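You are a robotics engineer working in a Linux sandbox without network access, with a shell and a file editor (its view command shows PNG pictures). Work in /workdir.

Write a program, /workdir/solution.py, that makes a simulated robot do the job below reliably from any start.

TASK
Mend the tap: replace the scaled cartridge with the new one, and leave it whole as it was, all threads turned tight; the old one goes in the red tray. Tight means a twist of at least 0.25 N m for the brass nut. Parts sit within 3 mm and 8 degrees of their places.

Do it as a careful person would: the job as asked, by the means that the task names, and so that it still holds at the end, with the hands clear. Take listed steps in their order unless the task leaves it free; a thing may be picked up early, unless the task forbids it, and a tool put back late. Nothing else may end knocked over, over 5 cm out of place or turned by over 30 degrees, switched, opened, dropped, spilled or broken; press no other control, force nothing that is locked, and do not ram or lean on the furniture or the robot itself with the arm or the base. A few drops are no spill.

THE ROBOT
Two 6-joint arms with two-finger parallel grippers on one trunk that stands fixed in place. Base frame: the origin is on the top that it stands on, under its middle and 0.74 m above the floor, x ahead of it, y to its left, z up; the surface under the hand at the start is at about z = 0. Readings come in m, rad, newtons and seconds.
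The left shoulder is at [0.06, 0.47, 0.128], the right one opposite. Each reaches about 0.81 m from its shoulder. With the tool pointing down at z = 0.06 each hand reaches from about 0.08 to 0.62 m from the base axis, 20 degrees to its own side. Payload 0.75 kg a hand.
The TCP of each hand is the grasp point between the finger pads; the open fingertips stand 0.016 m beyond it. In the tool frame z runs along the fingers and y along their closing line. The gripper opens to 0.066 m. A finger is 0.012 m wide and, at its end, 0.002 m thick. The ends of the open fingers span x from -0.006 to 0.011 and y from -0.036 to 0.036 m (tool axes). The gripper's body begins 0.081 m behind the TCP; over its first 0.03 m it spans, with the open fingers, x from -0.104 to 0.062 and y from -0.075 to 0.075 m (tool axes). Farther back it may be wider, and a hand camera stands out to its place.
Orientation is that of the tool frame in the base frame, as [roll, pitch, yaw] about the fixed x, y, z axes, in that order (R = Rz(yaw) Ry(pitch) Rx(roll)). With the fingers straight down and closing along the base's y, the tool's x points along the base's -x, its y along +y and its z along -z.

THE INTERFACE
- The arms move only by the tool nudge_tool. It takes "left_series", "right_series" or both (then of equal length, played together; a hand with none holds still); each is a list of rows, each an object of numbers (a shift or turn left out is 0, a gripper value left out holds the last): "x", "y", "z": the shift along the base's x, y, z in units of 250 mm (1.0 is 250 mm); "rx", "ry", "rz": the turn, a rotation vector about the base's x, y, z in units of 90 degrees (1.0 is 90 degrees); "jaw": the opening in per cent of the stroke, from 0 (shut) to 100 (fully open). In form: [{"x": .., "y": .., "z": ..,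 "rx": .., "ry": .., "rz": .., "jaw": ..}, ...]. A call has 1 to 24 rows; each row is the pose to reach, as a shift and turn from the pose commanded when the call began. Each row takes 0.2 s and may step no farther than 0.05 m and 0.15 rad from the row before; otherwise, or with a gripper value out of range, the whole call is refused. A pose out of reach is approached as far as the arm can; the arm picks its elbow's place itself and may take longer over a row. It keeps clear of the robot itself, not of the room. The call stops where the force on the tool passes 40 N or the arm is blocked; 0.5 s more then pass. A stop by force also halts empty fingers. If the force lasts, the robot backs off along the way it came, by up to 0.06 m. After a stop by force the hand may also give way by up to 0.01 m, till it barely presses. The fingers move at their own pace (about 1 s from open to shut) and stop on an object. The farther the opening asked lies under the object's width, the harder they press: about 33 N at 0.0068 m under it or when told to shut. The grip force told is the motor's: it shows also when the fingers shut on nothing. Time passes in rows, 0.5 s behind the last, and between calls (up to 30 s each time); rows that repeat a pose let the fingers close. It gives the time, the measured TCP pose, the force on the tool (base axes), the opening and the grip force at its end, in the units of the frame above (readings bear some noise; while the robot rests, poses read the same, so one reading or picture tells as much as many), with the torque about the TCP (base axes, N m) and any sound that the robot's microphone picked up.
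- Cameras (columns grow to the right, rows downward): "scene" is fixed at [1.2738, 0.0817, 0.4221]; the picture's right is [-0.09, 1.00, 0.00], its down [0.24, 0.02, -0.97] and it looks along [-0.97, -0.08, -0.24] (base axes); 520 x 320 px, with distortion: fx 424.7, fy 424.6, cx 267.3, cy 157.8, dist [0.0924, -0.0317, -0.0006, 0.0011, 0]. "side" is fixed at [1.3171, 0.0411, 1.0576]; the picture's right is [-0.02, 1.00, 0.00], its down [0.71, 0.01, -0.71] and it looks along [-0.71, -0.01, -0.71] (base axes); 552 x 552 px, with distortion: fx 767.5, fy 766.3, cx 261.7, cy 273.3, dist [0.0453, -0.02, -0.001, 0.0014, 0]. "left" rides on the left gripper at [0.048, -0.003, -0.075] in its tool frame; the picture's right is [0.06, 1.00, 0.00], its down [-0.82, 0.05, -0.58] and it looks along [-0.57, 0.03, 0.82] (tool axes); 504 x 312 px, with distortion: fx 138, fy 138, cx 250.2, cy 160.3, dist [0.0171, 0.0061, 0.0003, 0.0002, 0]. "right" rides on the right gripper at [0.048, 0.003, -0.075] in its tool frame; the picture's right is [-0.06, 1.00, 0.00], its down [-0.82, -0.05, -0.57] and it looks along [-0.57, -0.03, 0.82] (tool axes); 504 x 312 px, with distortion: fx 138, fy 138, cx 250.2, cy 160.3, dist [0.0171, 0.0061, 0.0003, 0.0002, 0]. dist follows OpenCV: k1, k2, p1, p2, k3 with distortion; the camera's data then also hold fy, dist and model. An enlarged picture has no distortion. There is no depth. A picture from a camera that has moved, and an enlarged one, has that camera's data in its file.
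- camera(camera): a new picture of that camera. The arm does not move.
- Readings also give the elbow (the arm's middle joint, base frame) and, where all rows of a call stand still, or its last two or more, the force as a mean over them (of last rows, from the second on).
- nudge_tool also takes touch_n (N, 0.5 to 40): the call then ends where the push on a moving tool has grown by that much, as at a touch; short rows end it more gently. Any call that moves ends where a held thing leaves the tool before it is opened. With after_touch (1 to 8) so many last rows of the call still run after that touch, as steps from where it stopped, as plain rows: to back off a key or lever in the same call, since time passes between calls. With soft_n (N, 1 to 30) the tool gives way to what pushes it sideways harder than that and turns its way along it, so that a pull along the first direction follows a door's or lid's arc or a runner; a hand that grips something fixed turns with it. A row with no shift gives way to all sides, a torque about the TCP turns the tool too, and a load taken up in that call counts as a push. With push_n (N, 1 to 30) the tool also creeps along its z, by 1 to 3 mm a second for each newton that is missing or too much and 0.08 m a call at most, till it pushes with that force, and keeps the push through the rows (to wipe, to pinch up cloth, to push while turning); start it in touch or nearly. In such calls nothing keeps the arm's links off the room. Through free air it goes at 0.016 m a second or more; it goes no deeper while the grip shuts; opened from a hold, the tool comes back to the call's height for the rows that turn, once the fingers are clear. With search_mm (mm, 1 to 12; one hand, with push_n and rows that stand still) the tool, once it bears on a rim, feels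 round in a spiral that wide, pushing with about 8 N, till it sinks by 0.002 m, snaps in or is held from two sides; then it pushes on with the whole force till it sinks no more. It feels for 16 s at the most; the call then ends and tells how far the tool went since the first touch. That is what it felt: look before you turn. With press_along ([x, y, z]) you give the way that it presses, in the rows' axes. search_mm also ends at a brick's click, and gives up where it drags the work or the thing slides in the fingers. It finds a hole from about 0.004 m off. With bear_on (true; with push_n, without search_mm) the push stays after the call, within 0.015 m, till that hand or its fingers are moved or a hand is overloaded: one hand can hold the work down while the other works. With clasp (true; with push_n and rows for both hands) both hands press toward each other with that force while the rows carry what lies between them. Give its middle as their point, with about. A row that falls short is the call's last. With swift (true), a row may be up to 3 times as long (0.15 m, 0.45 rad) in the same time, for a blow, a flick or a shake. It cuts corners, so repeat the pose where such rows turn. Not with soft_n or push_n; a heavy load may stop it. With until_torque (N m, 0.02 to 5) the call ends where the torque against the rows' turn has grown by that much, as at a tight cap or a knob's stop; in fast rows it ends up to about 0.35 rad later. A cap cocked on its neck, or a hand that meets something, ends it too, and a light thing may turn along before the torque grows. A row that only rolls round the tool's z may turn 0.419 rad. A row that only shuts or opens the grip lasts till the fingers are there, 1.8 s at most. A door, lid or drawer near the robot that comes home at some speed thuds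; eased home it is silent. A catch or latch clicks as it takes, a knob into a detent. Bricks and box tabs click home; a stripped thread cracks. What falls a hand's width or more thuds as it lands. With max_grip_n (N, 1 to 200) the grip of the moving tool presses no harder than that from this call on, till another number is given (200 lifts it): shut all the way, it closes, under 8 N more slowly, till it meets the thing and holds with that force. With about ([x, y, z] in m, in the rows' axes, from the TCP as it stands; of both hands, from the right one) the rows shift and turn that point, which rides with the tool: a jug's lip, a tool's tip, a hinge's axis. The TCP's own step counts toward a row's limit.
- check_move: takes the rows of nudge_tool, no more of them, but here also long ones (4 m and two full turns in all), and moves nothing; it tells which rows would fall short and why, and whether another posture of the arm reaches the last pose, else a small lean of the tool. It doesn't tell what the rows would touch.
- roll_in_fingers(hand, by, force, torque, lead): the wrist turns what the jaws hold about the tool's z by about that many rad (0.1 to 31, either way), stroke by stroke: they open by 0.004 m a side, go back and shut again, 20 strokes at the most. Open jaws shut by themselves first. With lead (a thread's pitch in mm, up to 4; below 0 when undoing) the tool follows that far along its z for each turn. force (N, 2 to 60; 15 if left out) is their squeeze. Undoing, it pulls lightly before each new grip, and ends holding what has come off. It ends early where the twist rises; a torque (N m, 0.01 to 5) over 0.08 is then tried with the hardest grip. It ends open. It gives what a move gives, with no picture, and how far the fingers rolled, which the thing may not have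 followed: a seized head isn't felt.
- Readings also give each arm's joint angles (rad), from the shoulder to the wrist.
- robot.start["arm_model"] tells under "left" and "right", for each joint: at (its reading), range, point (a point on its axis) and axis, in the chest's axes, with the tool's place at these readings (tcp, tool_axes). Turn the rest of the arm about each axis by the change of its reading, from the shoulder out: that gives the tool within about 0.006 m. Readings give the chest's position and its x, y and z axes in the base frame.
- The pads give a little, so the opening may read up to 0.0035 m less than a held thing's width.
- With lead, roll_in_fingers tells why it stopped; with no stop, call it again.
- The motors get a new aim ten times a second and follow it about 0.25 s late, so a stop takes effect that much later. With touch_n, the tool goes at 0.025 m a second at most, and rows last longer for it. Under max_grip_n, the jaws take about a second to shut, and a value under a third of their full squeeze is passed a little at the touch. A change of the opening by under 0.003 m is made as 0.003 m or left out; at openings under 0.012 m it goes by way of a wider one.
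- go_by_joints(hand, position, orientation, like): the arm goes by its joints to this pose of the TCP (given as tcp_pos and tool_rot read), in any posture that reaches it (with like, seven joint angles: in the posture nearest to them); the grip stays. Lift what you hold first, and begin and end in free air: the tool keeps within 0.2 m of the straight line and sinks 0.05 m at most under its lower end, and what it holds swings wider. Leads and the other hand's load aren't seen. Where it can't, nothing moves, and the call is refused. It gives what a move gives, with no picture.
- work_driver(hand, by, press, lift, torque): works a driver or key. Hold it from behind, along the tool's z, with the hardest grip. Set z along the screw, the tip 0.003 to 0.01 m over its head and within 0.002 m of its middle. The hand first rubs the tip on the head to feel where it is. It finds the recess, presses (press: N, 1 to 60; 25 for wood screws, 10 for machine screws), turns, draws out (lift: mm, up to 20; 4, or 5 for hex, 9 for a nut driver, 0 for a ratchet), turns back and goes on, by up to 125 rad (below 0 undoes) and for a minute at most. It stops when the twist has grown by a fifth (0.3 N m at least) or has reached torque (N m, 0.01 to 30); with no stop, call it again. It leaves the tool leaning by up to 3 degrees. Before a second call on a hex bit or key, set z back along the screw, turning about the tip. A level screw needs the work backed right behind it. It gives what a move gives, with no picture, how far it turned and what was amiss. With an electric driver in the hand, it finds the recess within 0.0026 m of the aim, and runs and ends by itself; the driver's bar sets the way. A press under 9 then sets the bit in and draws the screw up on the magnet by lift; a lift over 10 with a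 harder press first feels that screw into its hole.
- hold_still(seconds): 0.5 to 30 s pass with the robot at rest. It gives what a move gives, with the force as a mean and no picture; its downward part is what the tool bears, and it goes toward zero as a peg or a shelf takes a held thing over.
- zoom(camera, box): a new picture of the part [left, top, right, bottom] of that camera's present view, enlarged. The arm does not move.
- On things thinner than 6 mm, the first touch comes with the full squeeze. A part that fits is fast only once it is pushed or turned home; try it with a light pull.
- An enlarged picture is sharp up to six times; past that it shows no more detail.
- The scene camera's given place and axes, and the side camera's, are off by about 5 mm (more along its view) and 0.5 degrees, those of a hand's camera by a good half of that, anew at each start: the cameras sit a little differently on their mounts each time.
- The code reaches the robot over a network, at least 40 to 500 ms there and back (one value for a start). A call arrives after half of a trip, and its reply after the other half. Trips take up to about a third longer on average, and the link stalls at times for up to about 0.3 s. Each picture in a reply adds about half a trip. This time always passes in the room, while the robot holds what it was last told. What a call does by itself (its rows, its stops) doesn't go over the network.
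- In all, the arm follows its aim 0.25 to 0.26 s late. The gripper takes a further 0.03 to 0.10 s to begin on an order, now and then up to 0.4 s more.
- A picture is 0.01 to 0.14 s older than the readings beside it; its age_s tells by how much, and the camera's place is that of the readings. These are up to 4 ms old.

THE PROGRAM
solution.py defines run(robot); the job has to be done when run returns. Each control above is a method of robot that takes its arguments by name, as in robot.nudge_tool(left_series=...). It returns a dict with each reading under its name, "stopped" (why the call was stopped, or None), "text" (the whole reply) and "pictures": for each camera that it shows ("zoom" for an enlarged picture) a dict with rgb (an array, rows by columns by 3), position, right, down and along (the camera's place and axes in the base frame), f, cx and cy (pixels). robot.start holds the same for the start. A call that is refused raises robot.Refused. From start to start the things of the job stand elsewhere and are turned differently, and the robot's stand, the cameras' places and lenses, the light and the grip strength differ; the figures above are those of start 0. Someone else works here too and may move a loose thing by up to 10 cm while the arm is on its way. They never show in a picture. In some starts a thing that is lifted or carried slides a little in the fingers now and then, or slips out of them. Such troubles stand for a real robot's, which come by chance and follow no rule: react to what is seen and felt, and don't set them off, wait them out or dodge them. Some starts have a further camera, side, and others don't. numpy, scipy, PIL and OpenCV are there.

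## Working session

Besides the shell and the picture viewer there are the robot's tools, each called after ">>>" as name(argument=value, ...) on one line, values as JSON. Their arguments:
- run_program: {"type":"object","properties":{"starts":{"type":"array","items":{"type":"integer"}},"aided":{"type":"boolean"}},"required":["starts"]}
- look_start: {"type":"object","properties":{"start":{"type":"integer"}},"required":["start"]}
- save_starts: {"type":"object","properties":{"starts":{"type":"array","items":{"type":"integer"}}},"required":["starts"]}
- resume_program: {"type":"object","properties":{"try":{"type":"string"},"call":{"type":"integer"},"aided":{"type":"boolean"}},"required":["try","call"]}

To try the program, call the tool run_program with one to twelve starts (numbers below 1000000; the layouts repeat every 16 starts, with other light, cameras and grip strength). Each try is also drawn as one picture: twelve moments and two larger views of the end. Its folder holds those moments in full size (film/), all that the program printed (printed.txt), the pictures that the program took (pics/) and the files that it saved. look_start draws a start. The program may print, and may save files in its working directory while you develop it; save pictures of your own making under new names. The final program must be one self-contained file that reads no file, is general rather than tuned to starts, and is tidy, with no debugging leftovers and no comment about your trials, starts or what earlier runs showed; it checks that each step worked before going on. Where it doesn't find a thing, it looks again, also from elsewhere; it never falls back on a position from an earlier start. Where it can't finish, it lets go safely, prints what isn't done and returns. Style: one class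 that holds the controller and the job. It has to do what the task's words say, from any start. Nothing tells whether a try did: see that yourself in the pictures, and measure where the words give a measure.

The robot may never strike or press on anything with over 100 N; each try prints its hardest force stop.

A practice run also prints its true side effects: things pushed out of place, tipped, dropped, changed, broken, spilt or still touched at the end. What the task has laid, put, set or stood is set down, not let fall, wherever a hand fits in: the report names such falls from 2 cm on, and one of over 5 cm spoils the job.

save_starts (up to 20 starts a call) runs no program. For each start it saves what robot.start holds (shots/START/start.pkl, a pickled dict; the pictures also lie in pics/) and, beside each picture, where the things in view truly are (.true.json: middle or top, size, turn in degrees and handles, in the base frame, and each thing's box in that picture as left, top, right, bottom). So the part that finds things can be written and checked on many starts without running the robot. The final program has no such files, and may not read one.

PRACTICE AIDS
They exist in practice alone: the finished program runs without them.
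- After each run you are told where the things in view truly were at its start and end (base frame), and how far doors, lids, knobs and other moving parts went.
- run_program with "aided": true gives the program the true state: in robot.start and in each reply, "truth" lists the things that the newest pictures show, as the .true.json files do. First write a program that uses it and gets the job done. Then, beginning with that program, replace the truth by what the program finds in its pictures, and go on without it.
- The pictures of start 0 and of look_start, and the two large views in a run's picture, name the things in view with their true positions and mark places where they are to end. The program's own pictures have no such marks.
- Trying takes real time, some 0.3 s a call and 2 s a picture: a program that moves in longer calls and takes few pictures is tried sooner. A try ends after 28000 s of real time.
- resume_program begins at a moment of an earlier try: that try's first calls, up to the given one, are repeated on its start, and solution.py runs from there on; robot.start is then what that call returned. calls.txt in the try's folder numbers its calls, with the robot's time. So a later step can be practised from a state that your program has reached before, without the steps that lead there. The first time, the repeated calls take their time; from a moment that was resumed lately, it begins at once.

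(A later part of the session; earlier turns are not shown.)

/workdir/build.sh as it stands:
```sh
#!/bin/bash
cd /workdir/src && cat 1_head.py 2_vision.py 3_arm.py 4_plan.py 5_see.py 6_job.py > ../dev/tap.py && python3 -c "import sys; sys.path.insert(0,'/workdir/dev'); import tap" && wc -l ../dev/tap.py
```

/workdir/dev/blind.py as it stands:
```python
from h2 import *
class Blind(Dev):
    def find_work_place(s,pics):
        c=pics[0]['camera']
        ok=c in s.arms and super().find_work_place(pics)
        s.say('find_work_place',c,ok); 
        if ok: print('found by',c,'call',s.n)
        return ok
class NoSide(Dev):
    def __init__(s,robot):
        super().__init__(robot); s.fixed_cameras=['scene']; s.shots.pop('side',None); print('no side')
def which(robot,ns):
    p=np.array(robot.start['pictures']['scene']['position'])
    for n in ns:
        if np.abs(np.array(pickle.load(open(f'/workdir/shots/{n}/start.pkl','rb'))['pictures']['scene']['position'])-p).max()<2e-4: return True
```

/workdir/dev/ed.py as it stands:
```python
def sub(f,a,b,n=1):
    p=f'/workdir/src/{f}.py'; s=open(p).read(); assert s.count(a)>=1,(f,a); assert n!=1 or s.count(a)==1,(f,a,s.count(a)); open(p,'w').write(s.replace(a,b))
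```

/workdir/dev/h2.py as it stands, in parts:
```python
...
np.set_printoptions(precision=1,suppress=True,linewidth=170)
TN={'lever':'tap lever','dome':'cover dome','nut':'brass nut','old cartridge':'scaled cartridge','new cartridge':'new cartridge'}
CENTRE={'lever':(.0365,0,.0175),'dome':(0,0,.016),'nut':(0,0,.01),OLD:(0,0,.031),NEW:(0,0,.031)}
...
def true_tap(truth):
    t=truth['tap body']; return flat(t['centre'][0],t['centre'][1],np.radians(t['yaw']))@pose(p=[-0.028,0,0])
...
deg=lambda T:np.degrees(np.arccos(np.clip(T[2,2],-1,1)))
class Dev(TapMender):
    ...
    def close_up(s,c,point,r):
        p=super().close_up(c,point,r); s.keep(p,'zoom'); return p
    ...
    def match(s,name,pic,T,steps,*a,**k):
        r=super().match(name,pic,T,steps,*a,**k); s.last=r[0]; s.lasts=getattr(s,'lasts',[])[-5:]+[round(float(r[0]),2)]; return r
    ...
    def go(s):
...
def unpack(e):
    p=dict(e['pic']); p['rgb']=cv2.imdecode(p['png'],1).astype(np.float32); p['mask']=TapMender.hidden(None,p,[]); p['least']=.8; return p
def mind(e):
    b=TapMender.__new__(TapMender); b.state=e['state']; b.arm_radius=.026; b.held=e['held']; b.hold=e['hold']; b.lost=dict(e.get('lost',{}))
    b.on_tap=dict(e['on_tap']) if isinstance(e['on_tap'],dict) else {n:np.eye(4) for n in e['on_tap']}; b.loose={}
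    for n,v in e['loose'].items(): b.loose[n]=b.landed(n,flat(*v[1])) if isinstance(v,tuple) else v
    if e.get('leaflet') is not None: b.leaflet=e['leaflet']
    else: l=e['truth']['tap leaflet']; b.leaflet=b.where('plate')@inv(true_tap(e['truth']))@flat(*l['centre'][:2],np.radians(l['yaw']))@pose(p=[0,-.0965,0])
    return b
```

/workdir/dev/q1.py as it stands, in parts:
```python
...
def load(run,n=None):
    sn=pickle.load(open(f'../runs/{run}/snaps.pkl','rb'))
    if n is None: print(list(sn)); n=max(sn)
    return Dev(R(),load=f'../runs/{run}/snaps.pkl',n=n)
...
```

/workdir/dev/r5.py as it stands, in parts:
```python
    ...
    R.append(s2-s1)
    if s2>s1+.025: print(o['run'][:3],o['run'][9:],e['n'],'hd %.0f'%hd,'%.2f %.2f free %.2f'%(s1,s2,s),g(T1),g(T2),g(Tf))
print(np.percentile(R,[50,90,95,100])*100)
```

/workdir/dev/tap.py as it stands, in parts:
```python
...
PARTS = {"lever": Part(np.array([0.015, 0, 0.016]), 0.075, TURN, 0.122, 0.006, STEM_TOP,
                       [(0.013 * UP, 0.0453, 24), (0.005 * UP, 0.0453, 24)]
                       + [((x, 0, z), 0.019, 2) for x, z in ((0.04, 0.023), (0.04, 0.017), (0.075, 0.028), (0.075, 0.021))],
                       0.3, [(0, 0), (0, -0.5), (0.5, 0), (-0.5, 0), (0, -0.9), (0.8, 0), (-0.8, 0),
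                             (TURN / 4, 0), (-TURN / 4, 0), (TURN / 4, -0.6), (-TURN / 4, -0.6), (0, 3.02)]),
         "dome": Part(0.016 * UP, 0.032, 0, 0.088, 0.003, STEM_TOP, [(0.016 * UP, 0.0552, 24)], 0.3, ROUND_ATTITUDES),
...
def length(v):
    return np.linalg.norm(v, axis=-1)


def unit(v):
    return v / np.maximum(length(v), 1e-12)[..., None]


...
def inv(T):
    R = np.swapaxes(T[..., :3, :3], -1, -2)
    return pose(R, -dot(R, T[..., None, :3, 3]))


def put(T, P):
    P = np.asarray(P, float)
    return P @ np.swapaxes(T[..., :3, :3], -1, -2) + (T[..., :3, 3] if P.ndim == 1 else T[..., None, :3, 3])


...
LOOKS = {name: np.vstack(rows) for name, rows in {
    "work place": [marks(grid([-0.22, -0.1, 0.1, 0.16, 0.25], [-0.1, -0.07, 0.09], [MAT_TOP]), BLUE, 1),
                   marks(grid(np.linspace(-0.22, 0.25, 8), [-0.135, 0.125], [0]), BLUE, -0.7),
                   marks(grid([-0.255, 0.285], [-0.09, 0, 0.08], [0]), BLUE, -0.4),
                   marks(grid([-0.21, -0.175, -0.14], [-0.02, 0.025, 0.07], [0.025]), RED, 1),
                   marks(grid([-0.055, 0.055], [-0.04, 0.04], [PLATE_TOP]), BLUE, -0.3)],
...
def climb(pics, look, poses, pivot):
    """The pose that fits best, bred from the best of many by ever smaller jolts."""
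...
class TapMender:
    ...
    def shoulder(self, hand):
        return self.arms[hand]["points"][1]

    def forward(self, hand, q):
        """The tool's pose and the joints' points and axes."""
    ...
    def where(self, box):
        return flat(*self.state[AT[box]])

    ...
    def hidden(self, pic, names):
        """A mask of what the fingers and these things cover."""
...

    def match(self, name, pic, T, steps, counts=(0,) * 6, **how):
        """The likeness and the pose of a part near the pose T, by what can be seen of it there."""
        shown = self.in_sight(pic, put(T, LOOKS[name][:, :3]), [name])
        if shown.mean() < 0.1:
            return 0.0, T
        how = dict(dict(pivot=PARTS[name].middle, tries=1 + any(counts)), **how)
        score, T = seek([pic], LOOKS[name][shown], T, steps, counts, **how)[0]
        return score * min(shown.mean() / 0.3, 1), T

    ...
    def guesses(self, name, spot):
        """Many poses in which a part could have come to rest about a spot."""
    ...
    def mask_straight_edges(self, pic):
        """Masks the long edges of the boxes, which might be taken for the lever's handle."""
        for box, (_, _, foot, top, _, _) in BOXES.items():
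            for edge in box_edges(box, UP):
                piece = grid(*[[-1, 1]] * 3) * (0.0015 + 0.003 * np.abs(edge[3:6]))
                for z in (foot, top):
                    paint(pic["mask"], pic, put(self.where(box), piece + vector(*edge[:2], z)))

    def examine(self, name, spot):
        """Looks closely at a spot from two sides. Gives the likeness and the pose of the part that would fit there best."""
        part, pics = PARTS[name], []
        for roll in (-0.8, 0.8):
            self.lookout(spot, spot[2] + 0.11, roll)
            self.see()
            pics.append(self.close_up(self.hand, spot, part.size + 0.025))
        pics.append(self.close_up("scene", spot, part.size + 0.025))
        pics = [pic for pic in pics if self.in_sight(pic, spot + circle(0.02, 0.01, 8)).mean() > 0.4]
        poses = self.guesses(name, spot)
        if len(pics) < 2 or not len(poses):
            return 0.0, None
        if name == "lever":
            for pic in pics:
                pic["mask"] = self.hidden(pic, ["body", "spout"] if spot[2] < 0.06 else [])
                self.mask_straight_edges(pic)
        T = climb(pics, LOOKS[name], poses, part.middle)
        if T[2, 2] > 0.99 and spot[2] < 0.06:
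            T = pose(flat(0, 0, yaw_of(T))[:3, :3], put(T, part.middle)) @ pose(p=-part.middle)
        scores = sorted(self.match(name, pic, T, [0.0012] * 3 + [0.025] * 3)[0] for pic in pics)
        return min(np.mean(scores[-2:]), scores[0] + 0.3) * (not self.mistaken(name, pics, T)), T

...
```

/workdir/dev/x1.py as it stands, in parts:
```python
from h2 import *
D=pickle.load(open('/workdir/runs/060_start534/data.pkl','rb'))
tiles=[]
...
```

```bash
cd /workdir/dev; cat > x2.py <<'EOF'
from h2 import *
D=pickle.load(open('/workdir/runs/060_start534/data.pkl','rb'))
for ids,spot in (((23,25,26),[-257,-63,20]),((72,74,75),[-262,-49,20]),((89,91,92),[-225,-70,28]),((106,108,109),[-270,-25,20])):
    e=D[ids[-1]]; b=mind(e); pics=[unpack(D[i]) for i in ids]; spot=put(b.where('plate'),np.array(spot)/1e3); name='lever'; part=PARTS[name]
    poses=b.guesses(name,spot)
    for p in pics: p['mask']=b.hidden(p,['body','spout']); b.mask_straight_edges(p)
    for use in (pics,pics[:2]):
        T=climb(use,LOOKS[name],poses,part.middle)
        t=e['truth']['tap lever']; c=put(b.where('plate')@inv(true_tap(e['truth'])),t['centre'])
        print(len(use),[round(b.match(name,p,T,[0.0012]*3+[0.025]*3)[0],2) for p in use],(put(T,CENTRE[name])-c)*1e3,deg(T))
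print(D[26]['pic']['T'][:3,3])
EOF
python3 x2.py; sed -n 1,96p ../src/3_arm.py; sed -n 1,40p ../src/6_job.py; grep -n "^ *\(48\|49\|50\|51\)\b" ../runs/060_start534/calls.txt | cut -c1-150
```

```text
3 [np.float64(0.82), np.float64(0.55), 0.0] [ 0.6 -1.7 -0.3] 174.32220009955844
2 [np.float64(0.85), np.float64(0.55)] [ 3.2 -0.7 -2.1] 173.9670476900135
3 [np.float64(0.77), np.float64(0.75), 0.0] [-1.2 -1.3  1.8] 173.9566278304135
2 [np.float64(0.76), np.float64(0.76)] [-1.5 -2.3  1.1] 173.77242213757108
3 [np.float64(0.75), np.float64(0.78), np.float64(0.11)] [-0.4  5.9  6.6] 174.4603722690014
2 [np.float64(0.7), np.float64(0.7)] [14.6 23.7  0.6] 44.77149849391608
3 [np.float64(0.76), np.float64(0.78), np.float64(0.1)] [-66.6  15.4  12.7] 147.78498238274722
2 [np.float64(0.77), np.float64(0.76)] [-71.7  10.4   9.6] 145.91251740058453
[ 0.  -0.8  0.4]


class TapMender:
    """Knows where the arms and the things are, moves the hands and does the job."""

    def __init__(self, robot):
        self.robot, self.now, self.sounds = robot, robot.start, ""
        self.arms = {hand: self.arm_geometry(hand) for hand in ("left", "right")}
        self.state = np.zeros(STATES)
        self.cov = np.diag(np.concatenate(list(SPREADS.values()))) ** 2
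        self.shots = dict(robot.start["pictures"])
        self.fixed_cameras = [camera for camera in self.shots if camera not in self.arms]
        self.mount = {hand: inv(self.read_pose(hand)) @ self.given_pose(self.shots[hand]) for hand in self.arms}
        self.last_joints = {hand: self.joints(hand) for hand in self.arms}
        self.hand = self.worker = None
        self.aim, self.tied, self.bias = None, False, np.zeros((2, 6))
        self.on_tap = {name: np.eye(4) for name in (OLD, "nut", "dome", "lever")}  # poses on their seats
        self.loose, self.lost, self.heights = {}, {}, {}
        self.leaflet = flat(0, BOXES["mat"][1] / 2, 0)  # till it is seen, right at the mat's edge
        self.held, self.hold, self.held_width = None, None, 0.0
        self.arm_radius, self.wrong_yaw, self.nut_turned = 0.026, None, 0.0

    def call(self, control, **args):
        try:
            reply = getattr(self.robot, control)(**args)
        except self.robot.Refused as refusal:
            raise Retry(f"{control} was refused: {refusal}")
        if "right_tcp_pos" in reply:
            self.now = reply
            self.sounds += "".join(line for line in reply["text"].splitlines() if line.startswith("heard"))
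            if "leant on" in reply["text"]:
                self.arm_radius = min(self.arm_radius + 0.004, 0.034)
        return reply

    # ---- The arms ----

    def arm_geometry(self, hand):
        model = self.now["arm_model"][hand]
        chest = pose(np.array(self.now["chest axes"]).T, self.now["chest position"])
        live = np.flatnonzero(length(np.array(model["axis"])) > 0.5)
        return dict(live=live, at=np.array(model["at"])[live], points=put(chest, model["point"])[live],
                    axes=unit(np.array(model["axis"])[live] @ chest[:3, :3].T),
                    tool=chest @ rigid(model["tool_axes"], model["tcp"]))

    def shoulder(self, hand):
        return self.arms[hand]["points"][1]

    def forward(self, hand, q):
        """The tool's pose and the joints' points and axes."""
        arm, T, points, axes = self.arms[hand], np.eye(4), [], []
        for point, axis, angle in zip(arm["points"], arm["axes"], q - arm["at"]):
            points.append(put(T, point))
            axes.append(T[:3, :3] @ axis)
            R = rot(axis * angle)
            T = T @ pose(R, point - R @ point)
        return T @ arm["tool"], np.array(points), np.array(axes)

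    def inverse(self, hand, goal, q):
        """The joint angles near q that bring the tool to the goal, or None."""
        q = np.array(q, float)
        for _ in range(60):
            T, points, axes = self.forward(hand, q)
            error = gap(T, goal)
            if np.abs(error).max() < 2e-5:
                return np.r_[q[:5], (q[5] + np.pi) % TURN - np.pi]
            J = np.vstack([np.cross(axes, T[:3, 3] - points).T, axes.T])
            step = np.linalg.solve(J.T @ J + 1e-6 * np.eye(6), J.T @ error)
            q += step * min(1, 0.25 / np.abs(step[:5]).max(), 1 / np.abs(step).max())
        return None

    def read_pose(self, hand):
        return pose(Rotation.from_euler("xyz", self.now[hand + "_tool_rot"]).as_matrix(), self.now[hand + "_tcp_pos"])

    def joints(self, hand):
        """The joints as read, to the finer resolution of the tool's reading."""
        q = np.array(self.now[hand + "_joint angles"])[self.arms[hand]["live"]]
        fine = self.inverse(hand, self.read_pose(hand), q)
        return q if fine is None or np.abs(fine - q).max() > 0.05 else fine

    def tool(self):
        """Where the hand in use truly is."""
        return self.forward(self.hand, self.joints(self.hand) + self.state[AT[self.hand]])[0]

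    def opening(self):
        return self.now[self.hand + "_gripper_width"]

    def joints_for(self, goal, near):
        """What the joints will read when the hand in use is truly at the goal."""
        offsets = self.state[AT[self.hand]]
        q = self.inverse(self.hand, goal, near + offsets)
        if q is None or abs(q[3]) > TURN / 4:
            raise Retry("a pose is out of reach")
        return q - offsets

    # ---- Moving. The robot takes steps from the pose last commanded, which is kept as the aim. ----


    # ---- Handling ----

    def lookout(self, point, height, roll):
        """Goes as near as it can to look at a point from that height, the hand turned by about roll from its bearing."""
        back, rise, turn, lean = grid(np.arange(0.02, 0.5, 0.02), [0, 0.05, 0.1], roll * np.array([1, 0.75, 0.5, 0]), [0, 0.2, 0.4]).T
        heading = self.bearing(self.hand, point) + turn
        tools = down(vector(point[0] - back * np.cos(heading), point[1] - back * np.sin(heading), height + rise), heading, lean)
        ease = self.ease(self.hand, tools)
        screened = self.clearance(np.linspace(point, tools[:, :3, 3], 12)[1:], self.things()).min(0) < 0
        merit = 2 + 6 * ease - back - 2 * rise - 0.15 * np.abs(turn - roll) - 0.5 * screened
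        with suppress(Retry):
            self.travel(tools[np.where(ease > 0, merit, ease).argmax()], JAW)

    def other_views(self):
        """New pictures from each fixed camera, then from each hand with its wrist rolled this way and that."""
        yield from map(self.look, self.fixed_cameras)
        for hand in self.arms:
            self.use(hand)
            for roll in (self.roll(), 1.4, 0, -1.4, -2.8):
                self.spin(roll - self.roll())
                yield self.look(hand)
            self.hand = None

    def survey(self):
        """Finds the work place, and has the hand that will work there learn where it truly is."""
        pics = [self.picture(camera, self.shots[camera]) for camera in self.fixed_cameras]
        if not self.find_work_place(pics):
            if not any(self.find_work_place([pic]) for pic in self.other_views()):
                raise GiveUp("the mat with the tap isn't seen")
            for pic in pics:
                self.register(vivid(pic), FAR_OFF)
        self.find_leaflet(pics)
        tap = self.where("plate")[:3, 3]
        self.worker, helper = sorted(self.arms, key=lambda hand: length(self.shoulder(hand) - tap))
        self.use(helper)
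        self.use(self.worker)
        self.find_leaflet(pics + self.get_bearings())
        self.lost[NEW] = put(self.where("mat"), [0.05, 0, 0])

48:48 113.5 s nudge_tool
49:49 115.7 s hold_still
50:50 115.9 s camera
51:51 118.1 s nudge_tool
```

```bash
cd /workdir; cp -r src src_061; cp dev/tap.py dev/tap_061.py; cat dev/drop.py; cd dev; python3 - <<'EOF'
import pickle
print(list(pickle.load(open('/workdir/shots/421/start.pkl','rb'))['pictures']))
print(sorted(pickle.load(open('/workdir/runs/060_start534/snaps.pkl','rb'))))
EOF
sed -n 345,405p ../src/6_job.py
```

```text
from h2 import *
class Drop(Dev):
    P=.45; MOST=6; fuse=None; drops=0; rng=None
    def close_on(s,name,grasp):
        s.fuse=None; super().close_on(name,grasp)
        if s.rng is None: s.rng=np.random.default_rng(int(abs(s.shots['scene']['f'])*1000))
        if s.drops<s.MOST and s.rng.random()<s.P*(1 if s.fresh_step else .3): s.fuse=s.rng.uniform(.02,.2) if s.rng.random()<.7 else s.rng.uniform(.02,.06)
        s.fresh_step=False
    def attempt(s,step,*a):
        s.fresh_step=True; return super().attempt(step,*a)
    def let_go(s):
        s.fuse=None; return super().let_go()
    def lower(s,yaw):
        s.fuse=None; return super().lower(yaw)
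    def nudge(s,steps,jaw=None,**how):
        if s.held and s.fuse is not None and jaw is None:
            run=np.cumsum(length(np.diff(np.vstack([[0,0,0],np.array(steps)[:,:3]]),axis=0)))
            if run[-1]>s.fuse:
                k=int(np.searchsorted(run,s.fuse))+1; s.fuse=None; s.drops+=1; steps=(list(steps)+[steps[-1]]*4)[:min(k+2,24)]
                rows=[dict(zip(("x","y","z","rx","ry","rz"),map(float,st/np.repeat([.25,np.pi/2],3)))) for st in steps]
                for r in rows[k:]: r['jaw']=min(100,100*(s.held_width+.01)/JAW)
                s.call('nudge_tool',**{s.hand+'_series':rows}); s.aim=s.resting_aim(); s.tied=False; s.call('hold_still',seconds=1.5)
                s.say('DROP',s.held,s.at(s.middle_of(s.held)))
                raise Retry(f'dropped {s.lose(s.held)}')
            s.fuse-=run[-1]
        return super().nudge(steps,jaw,**how)
['scene', 'right', 'left', 'side']
[0, 11, 35, 50, 234]
                self.move(tool(), touching=True)
                self.bear_down(force)
                self.move(self.raised(self.tool(), tool()[2, 3] + 0.02))
        if "snap" not in self.sounds:
            self.take_off("lever")
            raise Retry("the lever didn't snap on")

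    def attempt(self, step, *args):
        """Runs a step, and begins it again, from a safe state, when it goes amiss."""
        for _ in range(15):
            try:
                if self.worker:
                    self.find_leaflet([self.look(camera) for camera in self.fixed_cameras])
                self.free_hand()
                for name in list(self.lost):
                    self.search(name)
                return step(*args)
            except Retry as trouble:
                print(f"{trouble}; trying again")
        raise GiveUp("it went amiss too often")

    def free_hand(self):
        """Sets down whatever the hand still holds."""
        if self.held in self.on_tap:
            self.let_go()
        elif self.held:
            self.set_down()

    def steps(self):
        return [("find the tap", self.survey),
                ("have the new cartridge at hand", self.stow, NEW),
                ("take the lever off", self.take_off, "lever"),
                ("take the dome off", self.take_off, "dome"),
                ("take the nut off", self.take_off, "nut"),
                ("put the old cartridge in the tray", self.take_off, OLD),
                ("fit the new cartridge", self.put_on, NEW),
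                ("put the nut on", self.put_on, "nut"),
                ("tighten the nut", self.tighten_nut),
                ("put the dome on", self.put_on, "dome"),
                ("put the lever on", self.put_on, "lever"),
                ("press the lever home", self.push_lever_home),
                ("take the hands away", self.stand_aside)]

    def mend(self):
        steps = self.steps()
        try:
            while steps:
                self.attempt(*steps[0][1:])
                steps.pop(0)
            print("The tap is mended.")
        except GiveUp as reason:
            print(f"Stopped: {reason}. Not done: {', '.join(step[0] for step in steps)}.")
            with suppress(Retry, GiveUp):
                self.free_hand()
            with suppress(Retry):
                if self.hand:
                    self.stand_aside()


def run(robot):
    TapMender(robot).mend()
```

```bash
cd /workdir/dev; cat > x3.py <<'EOF'
from h2 import *
D=pickle.load(open('/workdir/runs/060_start534/data.pkl','rb'))
for ids,spot in (((23,25,26),[-257,-63,20]),((72,74,75),[-262,-49,20]),((89,91,92),[-225,-70,28]),((106,108,109),[-270,-25,20])):
    b=mind(D[ids[-1]]); spot=put(b.where('plate'),np.array(spot)/1e3)
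    w=[unit(D[i]['pic']['T'][:3,3]-spot) for i in ids]; print('%.2f %.2f'%(length(w[0]-w[1]),length(w[0]-w[2])), [round(length(D[i]['pic']['T'][:3,3]-spot),2) for i in ids])
EOF
python3 x3.py
cat > e1.py <<'EOF'
from ed import sub
sub('5_see','''    def match(self, name, pic, T, steps''','''    def behind_arms(self, camera, point):
        """Whether an arm stands between a fixed camera and the point."""
        links = []
        for hand in self.arms:
            tool, joints, _ = self.forward(hand, self.joints(hand))
            chain = np.vstack([self.shoulder(hand) * [1, 1, 0], joints, tool[:3, 3]])
            links += list(np.linspace(chain[:-1], chain[1:], 15))
        return length(np.linspace(point, self.shots[camera]["position"], 80)[:, None] - np.vstack(links)).min() < 0.055

    def match(self, name, pic, T, steps''')
sub('5_see','''        pics.append(self.close_up("scene", spot, part.size + 0.025))
''','''        clear = [camera for camera in self.fixed_cameras if not self.behind_arms(camera, spot)]
        pics += [self.close_up(camera, spot, part.size + 0.025) for camera in clear[:1]]
''')
sub('5_see','''        if len(pics) < 2 or not len(poses):
''','''        views = np.array([unit(pic["T"][:3, 3] - spot) for pic in pics]).reshape(-1, 3)
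        if length(views[:, None] - views).max(initial=0) < 0.2 or not len(poses):
''')
sub('5_see','"""Looks closely at a spot from two sides. Gives','"""Looks closely at a spot from at least two sides. Gives')
EOF
```

```text
0.17 0.79 [np.float64(0.31), np.float64(0.33), np.float64(0.68)]
0.34 1.66 [np.float64(0.33), np.float64(0.29), np.float64(0.68)]
0.33 1.65 [np.float64(0.31), np.float64(0.29), np.float64(0.69)]
0.00 1.63 [np.float64(0.31), np.float64(0.31), np.float64(0.68)]
```

```bash
cd /workdir/dev; sed -i 's/initial=0) < 0.2 or/initial=0) < 0.1 or/' e1.py; python3 e1.py; ../build.sh; diff tap_061.py tap.py; cat > ../solution.py <<'EOF'
import sys; sys.path.insert(0,'/workdir/dev')
from blind import *
def run(robot): Dev(robot,load='/workdir/runs/060_start534/snaps.pkl',n=50).go()
EOF
```

```text
1907 ../dev/tap.py
1334a1335,1343
>     def behind_arms(self, camera, point):
>         """Whether an arm stands between a fixed camera and the point."""
>         links = []
>         for hand in self.arms:
>             tool, joints, _ = self.forward(hand, self.joints(hand))
>             chain = np.vstack([self.shoulder(hand) * [1, 1, 0], joints, tool[:3, 3]])
>             links += list(np.linspace(chain[:-1], chain[1:], 15))
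>         return length(np.linspace(point, self.shots[camera]["position"], 80)[:, None] - np.vstack(links)).min() < 0.055
> 
1413c1422
<         """Looks closely at a spot from two sides. Gives the likeness and the pose of the part that would fit there best."""
---
>         """Looks closely at a spot from at least two sides. Gives the likeness and the pose of the part that would fit there best."""
1419c1428,1429
<         pics.append(self.close_up("scene", spot, part.size + 0.025))
---
>         clear = [camera for camera in self.fixed_cameras if not self.behind_arms(camera, spot)]
>         pics += [self.close_up(camera, spot, part.size + 0.025) for camera in clear[:1]]
1422c1432,1433
<         if len(pics) < 2 or not len(poses):
---
>         views = np.array([unit(pic["T"][:3, 3] - spot) for pic in pics]).reshape(-1, 3)
>         if length(views[:, None] - views).max(initial=0) < 0.1 or not len(poses):
```

>>> resume_program(try="060_start534", call=50, aided=true)

```text
start 534: the program ran to its end; ended at 1573 s after 715 calls; force stops 0; side effects: none; picture: runs/062_start534/film.png
truly, at the start (base frame, m): new cartridge middle [0.426, 0.055, 0.039], turned 103.0 degrees; cover dome middle [0.262, -0.099, 0.104], turned 45.0 degrees; tap lever middle [0.287, -0.073, 0.14], turned 45.0 degrees; red tray top [0.12, -0.205, 0.012], turned 45.0 degrees; folded t-shirt middle [0.361, 0.675, 0.036], turned 46.0 degrees; tap body middle [0.281, -0.079, 0.054], turned 45.0 degrees; folded t-shirt middle [0.365, 0.667, 0.015], turned 44.0 degrees; tap leaflet middle [0.21, 0.204, 0.133], turned 36.0 degrees; red tray middle [0.12, -0.205, 0.018], turned 45.0 degrees; pile board middle [0.366, 0.666, 0.003], turned 45.0 degrees; blue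 work mat middle [0.276, -0.092, 0.004], turned 45.0 degrees
truly, at the end (base frame, m): new cartridge middle [0.262, -0.099, 0.105], turned -135.0 degrees; cover dome middle [0.262, -0.098, 0.104], turned 46.0 degrees; brass nut middle [0.262, -0.099, 0.102], turned -79.0 degrees; tap lever middle [0.289, -0.074, 0.14], turned 42.0 degrees; scaled cartridge middle [0.125, -0.208, 0.043], turned 75.0 degrees; red tray top [0.121, -0.205, 0.012], turned 45.0 degrees; tap leaflet middle [0.21, 0.204, 0.133], turned 36.0 degrees; red tray middle [0.121, -0.205, 0.018], turned 45.0 degrees; tap body middle [0.282, -0.079, 0.054], turned 45.0 degrees; blue work mat middle [0.276, -0.092, 0.004], turned 45.0 degrees; folded t-shirt middle [0.361, 0.675, 0.036], turned 46.0 degrees
the lever isn't where it was
the new cartridge sits too high
The tap is mended.
[765 1573s] end; cpu 202 s
```

```bash
cd /workdir; grep -E "examine|search|trying|=====|locate|suspects|let go" runs/062_start534/full.txt | cut -c1-150 | head -60; cat > solution.py <<'EOF'
import sys; sys.path.insert(0,'/workdir/dev')
from drop import *
class D(Drop): MOST=3
def run(robot): D(robot).go()
EOF
```

```text
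[50 116s] ===== take_off lever
[51 116s] search lever [-194  -96  139]
[59 131s] suspects: truth [-275  -98   12] tilt 174 rank 1 off 40 
[68 149s] examine lever 0.68 spot [-258  -63   20] tilt 175/174 err [-0.  -2.2  0.2]
[77 167s] examine lever 0.41 spot [-240 -114   20] tilt 112/174 err [85.9 33.5 38.1]
[87 195s] examine lever 0.37 spot [-59 -44  44] tilt 83/174 err [ 66.  204.5   5. ]
[93 217s] suspects: truth [-275  -98   12] tilt 174 rank 1 off 39 
[104 246s] examine lever 0.70 spot [-247  -26   20] tilt 32/174 err [-73.9  82.4  23.8]
[114 276s] examine lever 0.36 spot [-58  44  44] tilt 79/174 err [ 65.2 273.2  29.2]
[123 297s] examine lever 0.33 spot [ 68 -37  44] tilt 86/174 err [207.  258.2   7.9]
[129 318s] suspects: truth [-275  -98   12] tilt 174 rank 1 off 39 
[138 333s] examine lever 0.35 spot [ 239 -100   28] tilt 50/174 err [357.1 384.4   5.8]
[144 350s] examine lever 0.00 spot [320 173  20] 
[157 379s] suspects: truth [-275  -98   12] tilt 174 rank 0 off 47 
[163 386s] examine lever 0.76 spot [-262  -52   20] tilt 148/174 err [-69.7   8.1   8.2]
[170 411s] locate lever [0.3]
the lever isn't where it was; trying again
[171 411s] search lever [-298  -46   25]
[180 427s] suspects: truth [-275  -98   12] tilt 174 rank 3 off 31 
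[190 445s] examine lever 0.00 spot [-258 -190   20] 
[198 459s] examine lever 0.69 spot [-256  -64   20] tilt 174/174 err [-0.1 -1.9 -0.3]
[205 471s] examine lever 0.00 spot [-268  -32   20] 
[214 502s] suspects: truth [-275  -98   12] tilt 174 rank 3 off 31 
[225 532s] examine lever 0.43 spot [-244  -97   20] tilt 146/174 err [ 2.7  0.6 -8.1]
[235 559s] examine lever 0.45 spot [-222 -190   20] tilt 55/174 err [151.6 -30.5   5.9]
[244 581s] examine lever 0.33 spot [-63 -49  44] tilt 82/174 err [ 75.  196.8   6.5]
[250 604s] suspects: truth [-275  -98   12] tilt 174 rank 3 off 31 
[258 618s] examine lever 0.38 spot [-58  44  44] tilt 92/174 err [ 78.3 287.9  33.5]
[267 639s] examine lever 0.39 spot [50 35 44] tilt 95/174 err [ 92.1 303.6  24.9]
[274 656s] examine lever 0.42 spot [194  92  28] tilt 73/174 err [188.4 512.8   3.3]
[286 694s] suspects: truth [-275  -98   12] tilt 174 rank 1 off 38 
[297 720s] examine lever 0.38 spot [-181 -172   20] tilt 145/174 err [154.1   4.3  -0. ]
[303 736s] examine lever 0.81 spot [-256  -64   20] tilt 174/174 err [-1.2 -2.7  1.1]
[310 758s] locate lever [0.88] [-275  -77   13] tilt 173/174 err [-1.1 -2.3  1.6]
[313 761s] locate lever [0.82] [-275  -77   12] tilt 173/174 err [-0.9 -1.9  0.8]
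[326 792s] let go lever tilt 90 r [118.3 -85.4  35.4] tilt [-8.2 47.7] hd 74 F [0.3, -3.6, 9.0] Mz 0.11 w 0.0439
[330 799s] search lever [132 -62  28]
[338 819s] suspects: truth [157 -62  26] tilt 90 rank 3 off 8 
[347 833s] examine lever 0.71 spot [126 -67  28] tilt 90/90 err [ 0.5 -1.7  1.9]
[356 855s] examine lever 0.67 spot [ 92 -55  28] tilt 90/90 err [ 0.1 -3.2  5.5]
[365 877s] examine lever 0.46 spot [ 99 -91  28] tilt 90/90 err [-49.7 -50.3  -4.6]
[371 898s] suspects: truth [157 -62  26] tilt 90 rank 3 off 8 
[380 912s] examine lever 0.71 spot [159 -55  28] tilt 90/90 err [ 0.8 -0.9  2.1]
[383 925s] locate lever [0.59] [136 -65  29] tilt 90/90 err [ 2.2 -1.2 -0.1]
[386 928s] locate lever [0.52] [136 -65  28] tilt 90/90 err [ 1.7 -1.  -0.5]
[398 951s] let go lever tilt 29 r [116.3 -73.9  26. ] tilt [ 0.1 48.8] hd 85 F [-1.2, -1.9, 4.6] Mz 0.07 w 0.0452
[402 958s] search lever [133 -62  32]
[410 978s] suspects: truth [155 -77  26] tilt 0 rank 2 off 7 
[419 992s] examine lever 0.84 spot [123 -82  28] tilt 0/0 err [ 0.2  0.4 -1. ] yaw -1
[419 992s] ===== take_off dome
[436 1034s] let go dome tilt 0 r [-198.1  -78.3   32.7] tilt [0.5 0.9] hd 75 F [-1.1, -0.1, 11.5] Mz 0.0 w 0.0546
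[442 1040s] locate dome [0.82] [-199  -78   24] tilt 0/0 err [-0.9 -1.8 -0. ]
[442 1040s] ===== take_off nut
[499 1152s] let go nut tilt 0 r [124.8  76.1  28.9] tilt [-0.1 -0.7] hd 105 F [-0.8, -0.3, 9.5] Mz 0.02 w 0.0483
[505 1157s] locate nut [0.87] [125  77  18] tilt 0/0 err [-0.2  0.   0.3]
[505 1157s] ===== take_off old cartridge
[522 1188s] let go old cartridge tilt 1 r [-175.8   19.2   74.2] tilt [0.3 0.2] hd 30 F [-0.7, -1.2, 14.8] Mz 0.0 w 0.0078
[528 1194s] locate old cartridge [0.76] [-177   19   40] tilt 1/0 err [-2.4 -2.6  1.1] yaw 1
[530 1198s] ===== put_on new cartridge
[535 1207s] locate new cartridge [0.77] [224  -8  35] tilt 0/0 err [-1.2 -1.3  0. ] yaw 1
```

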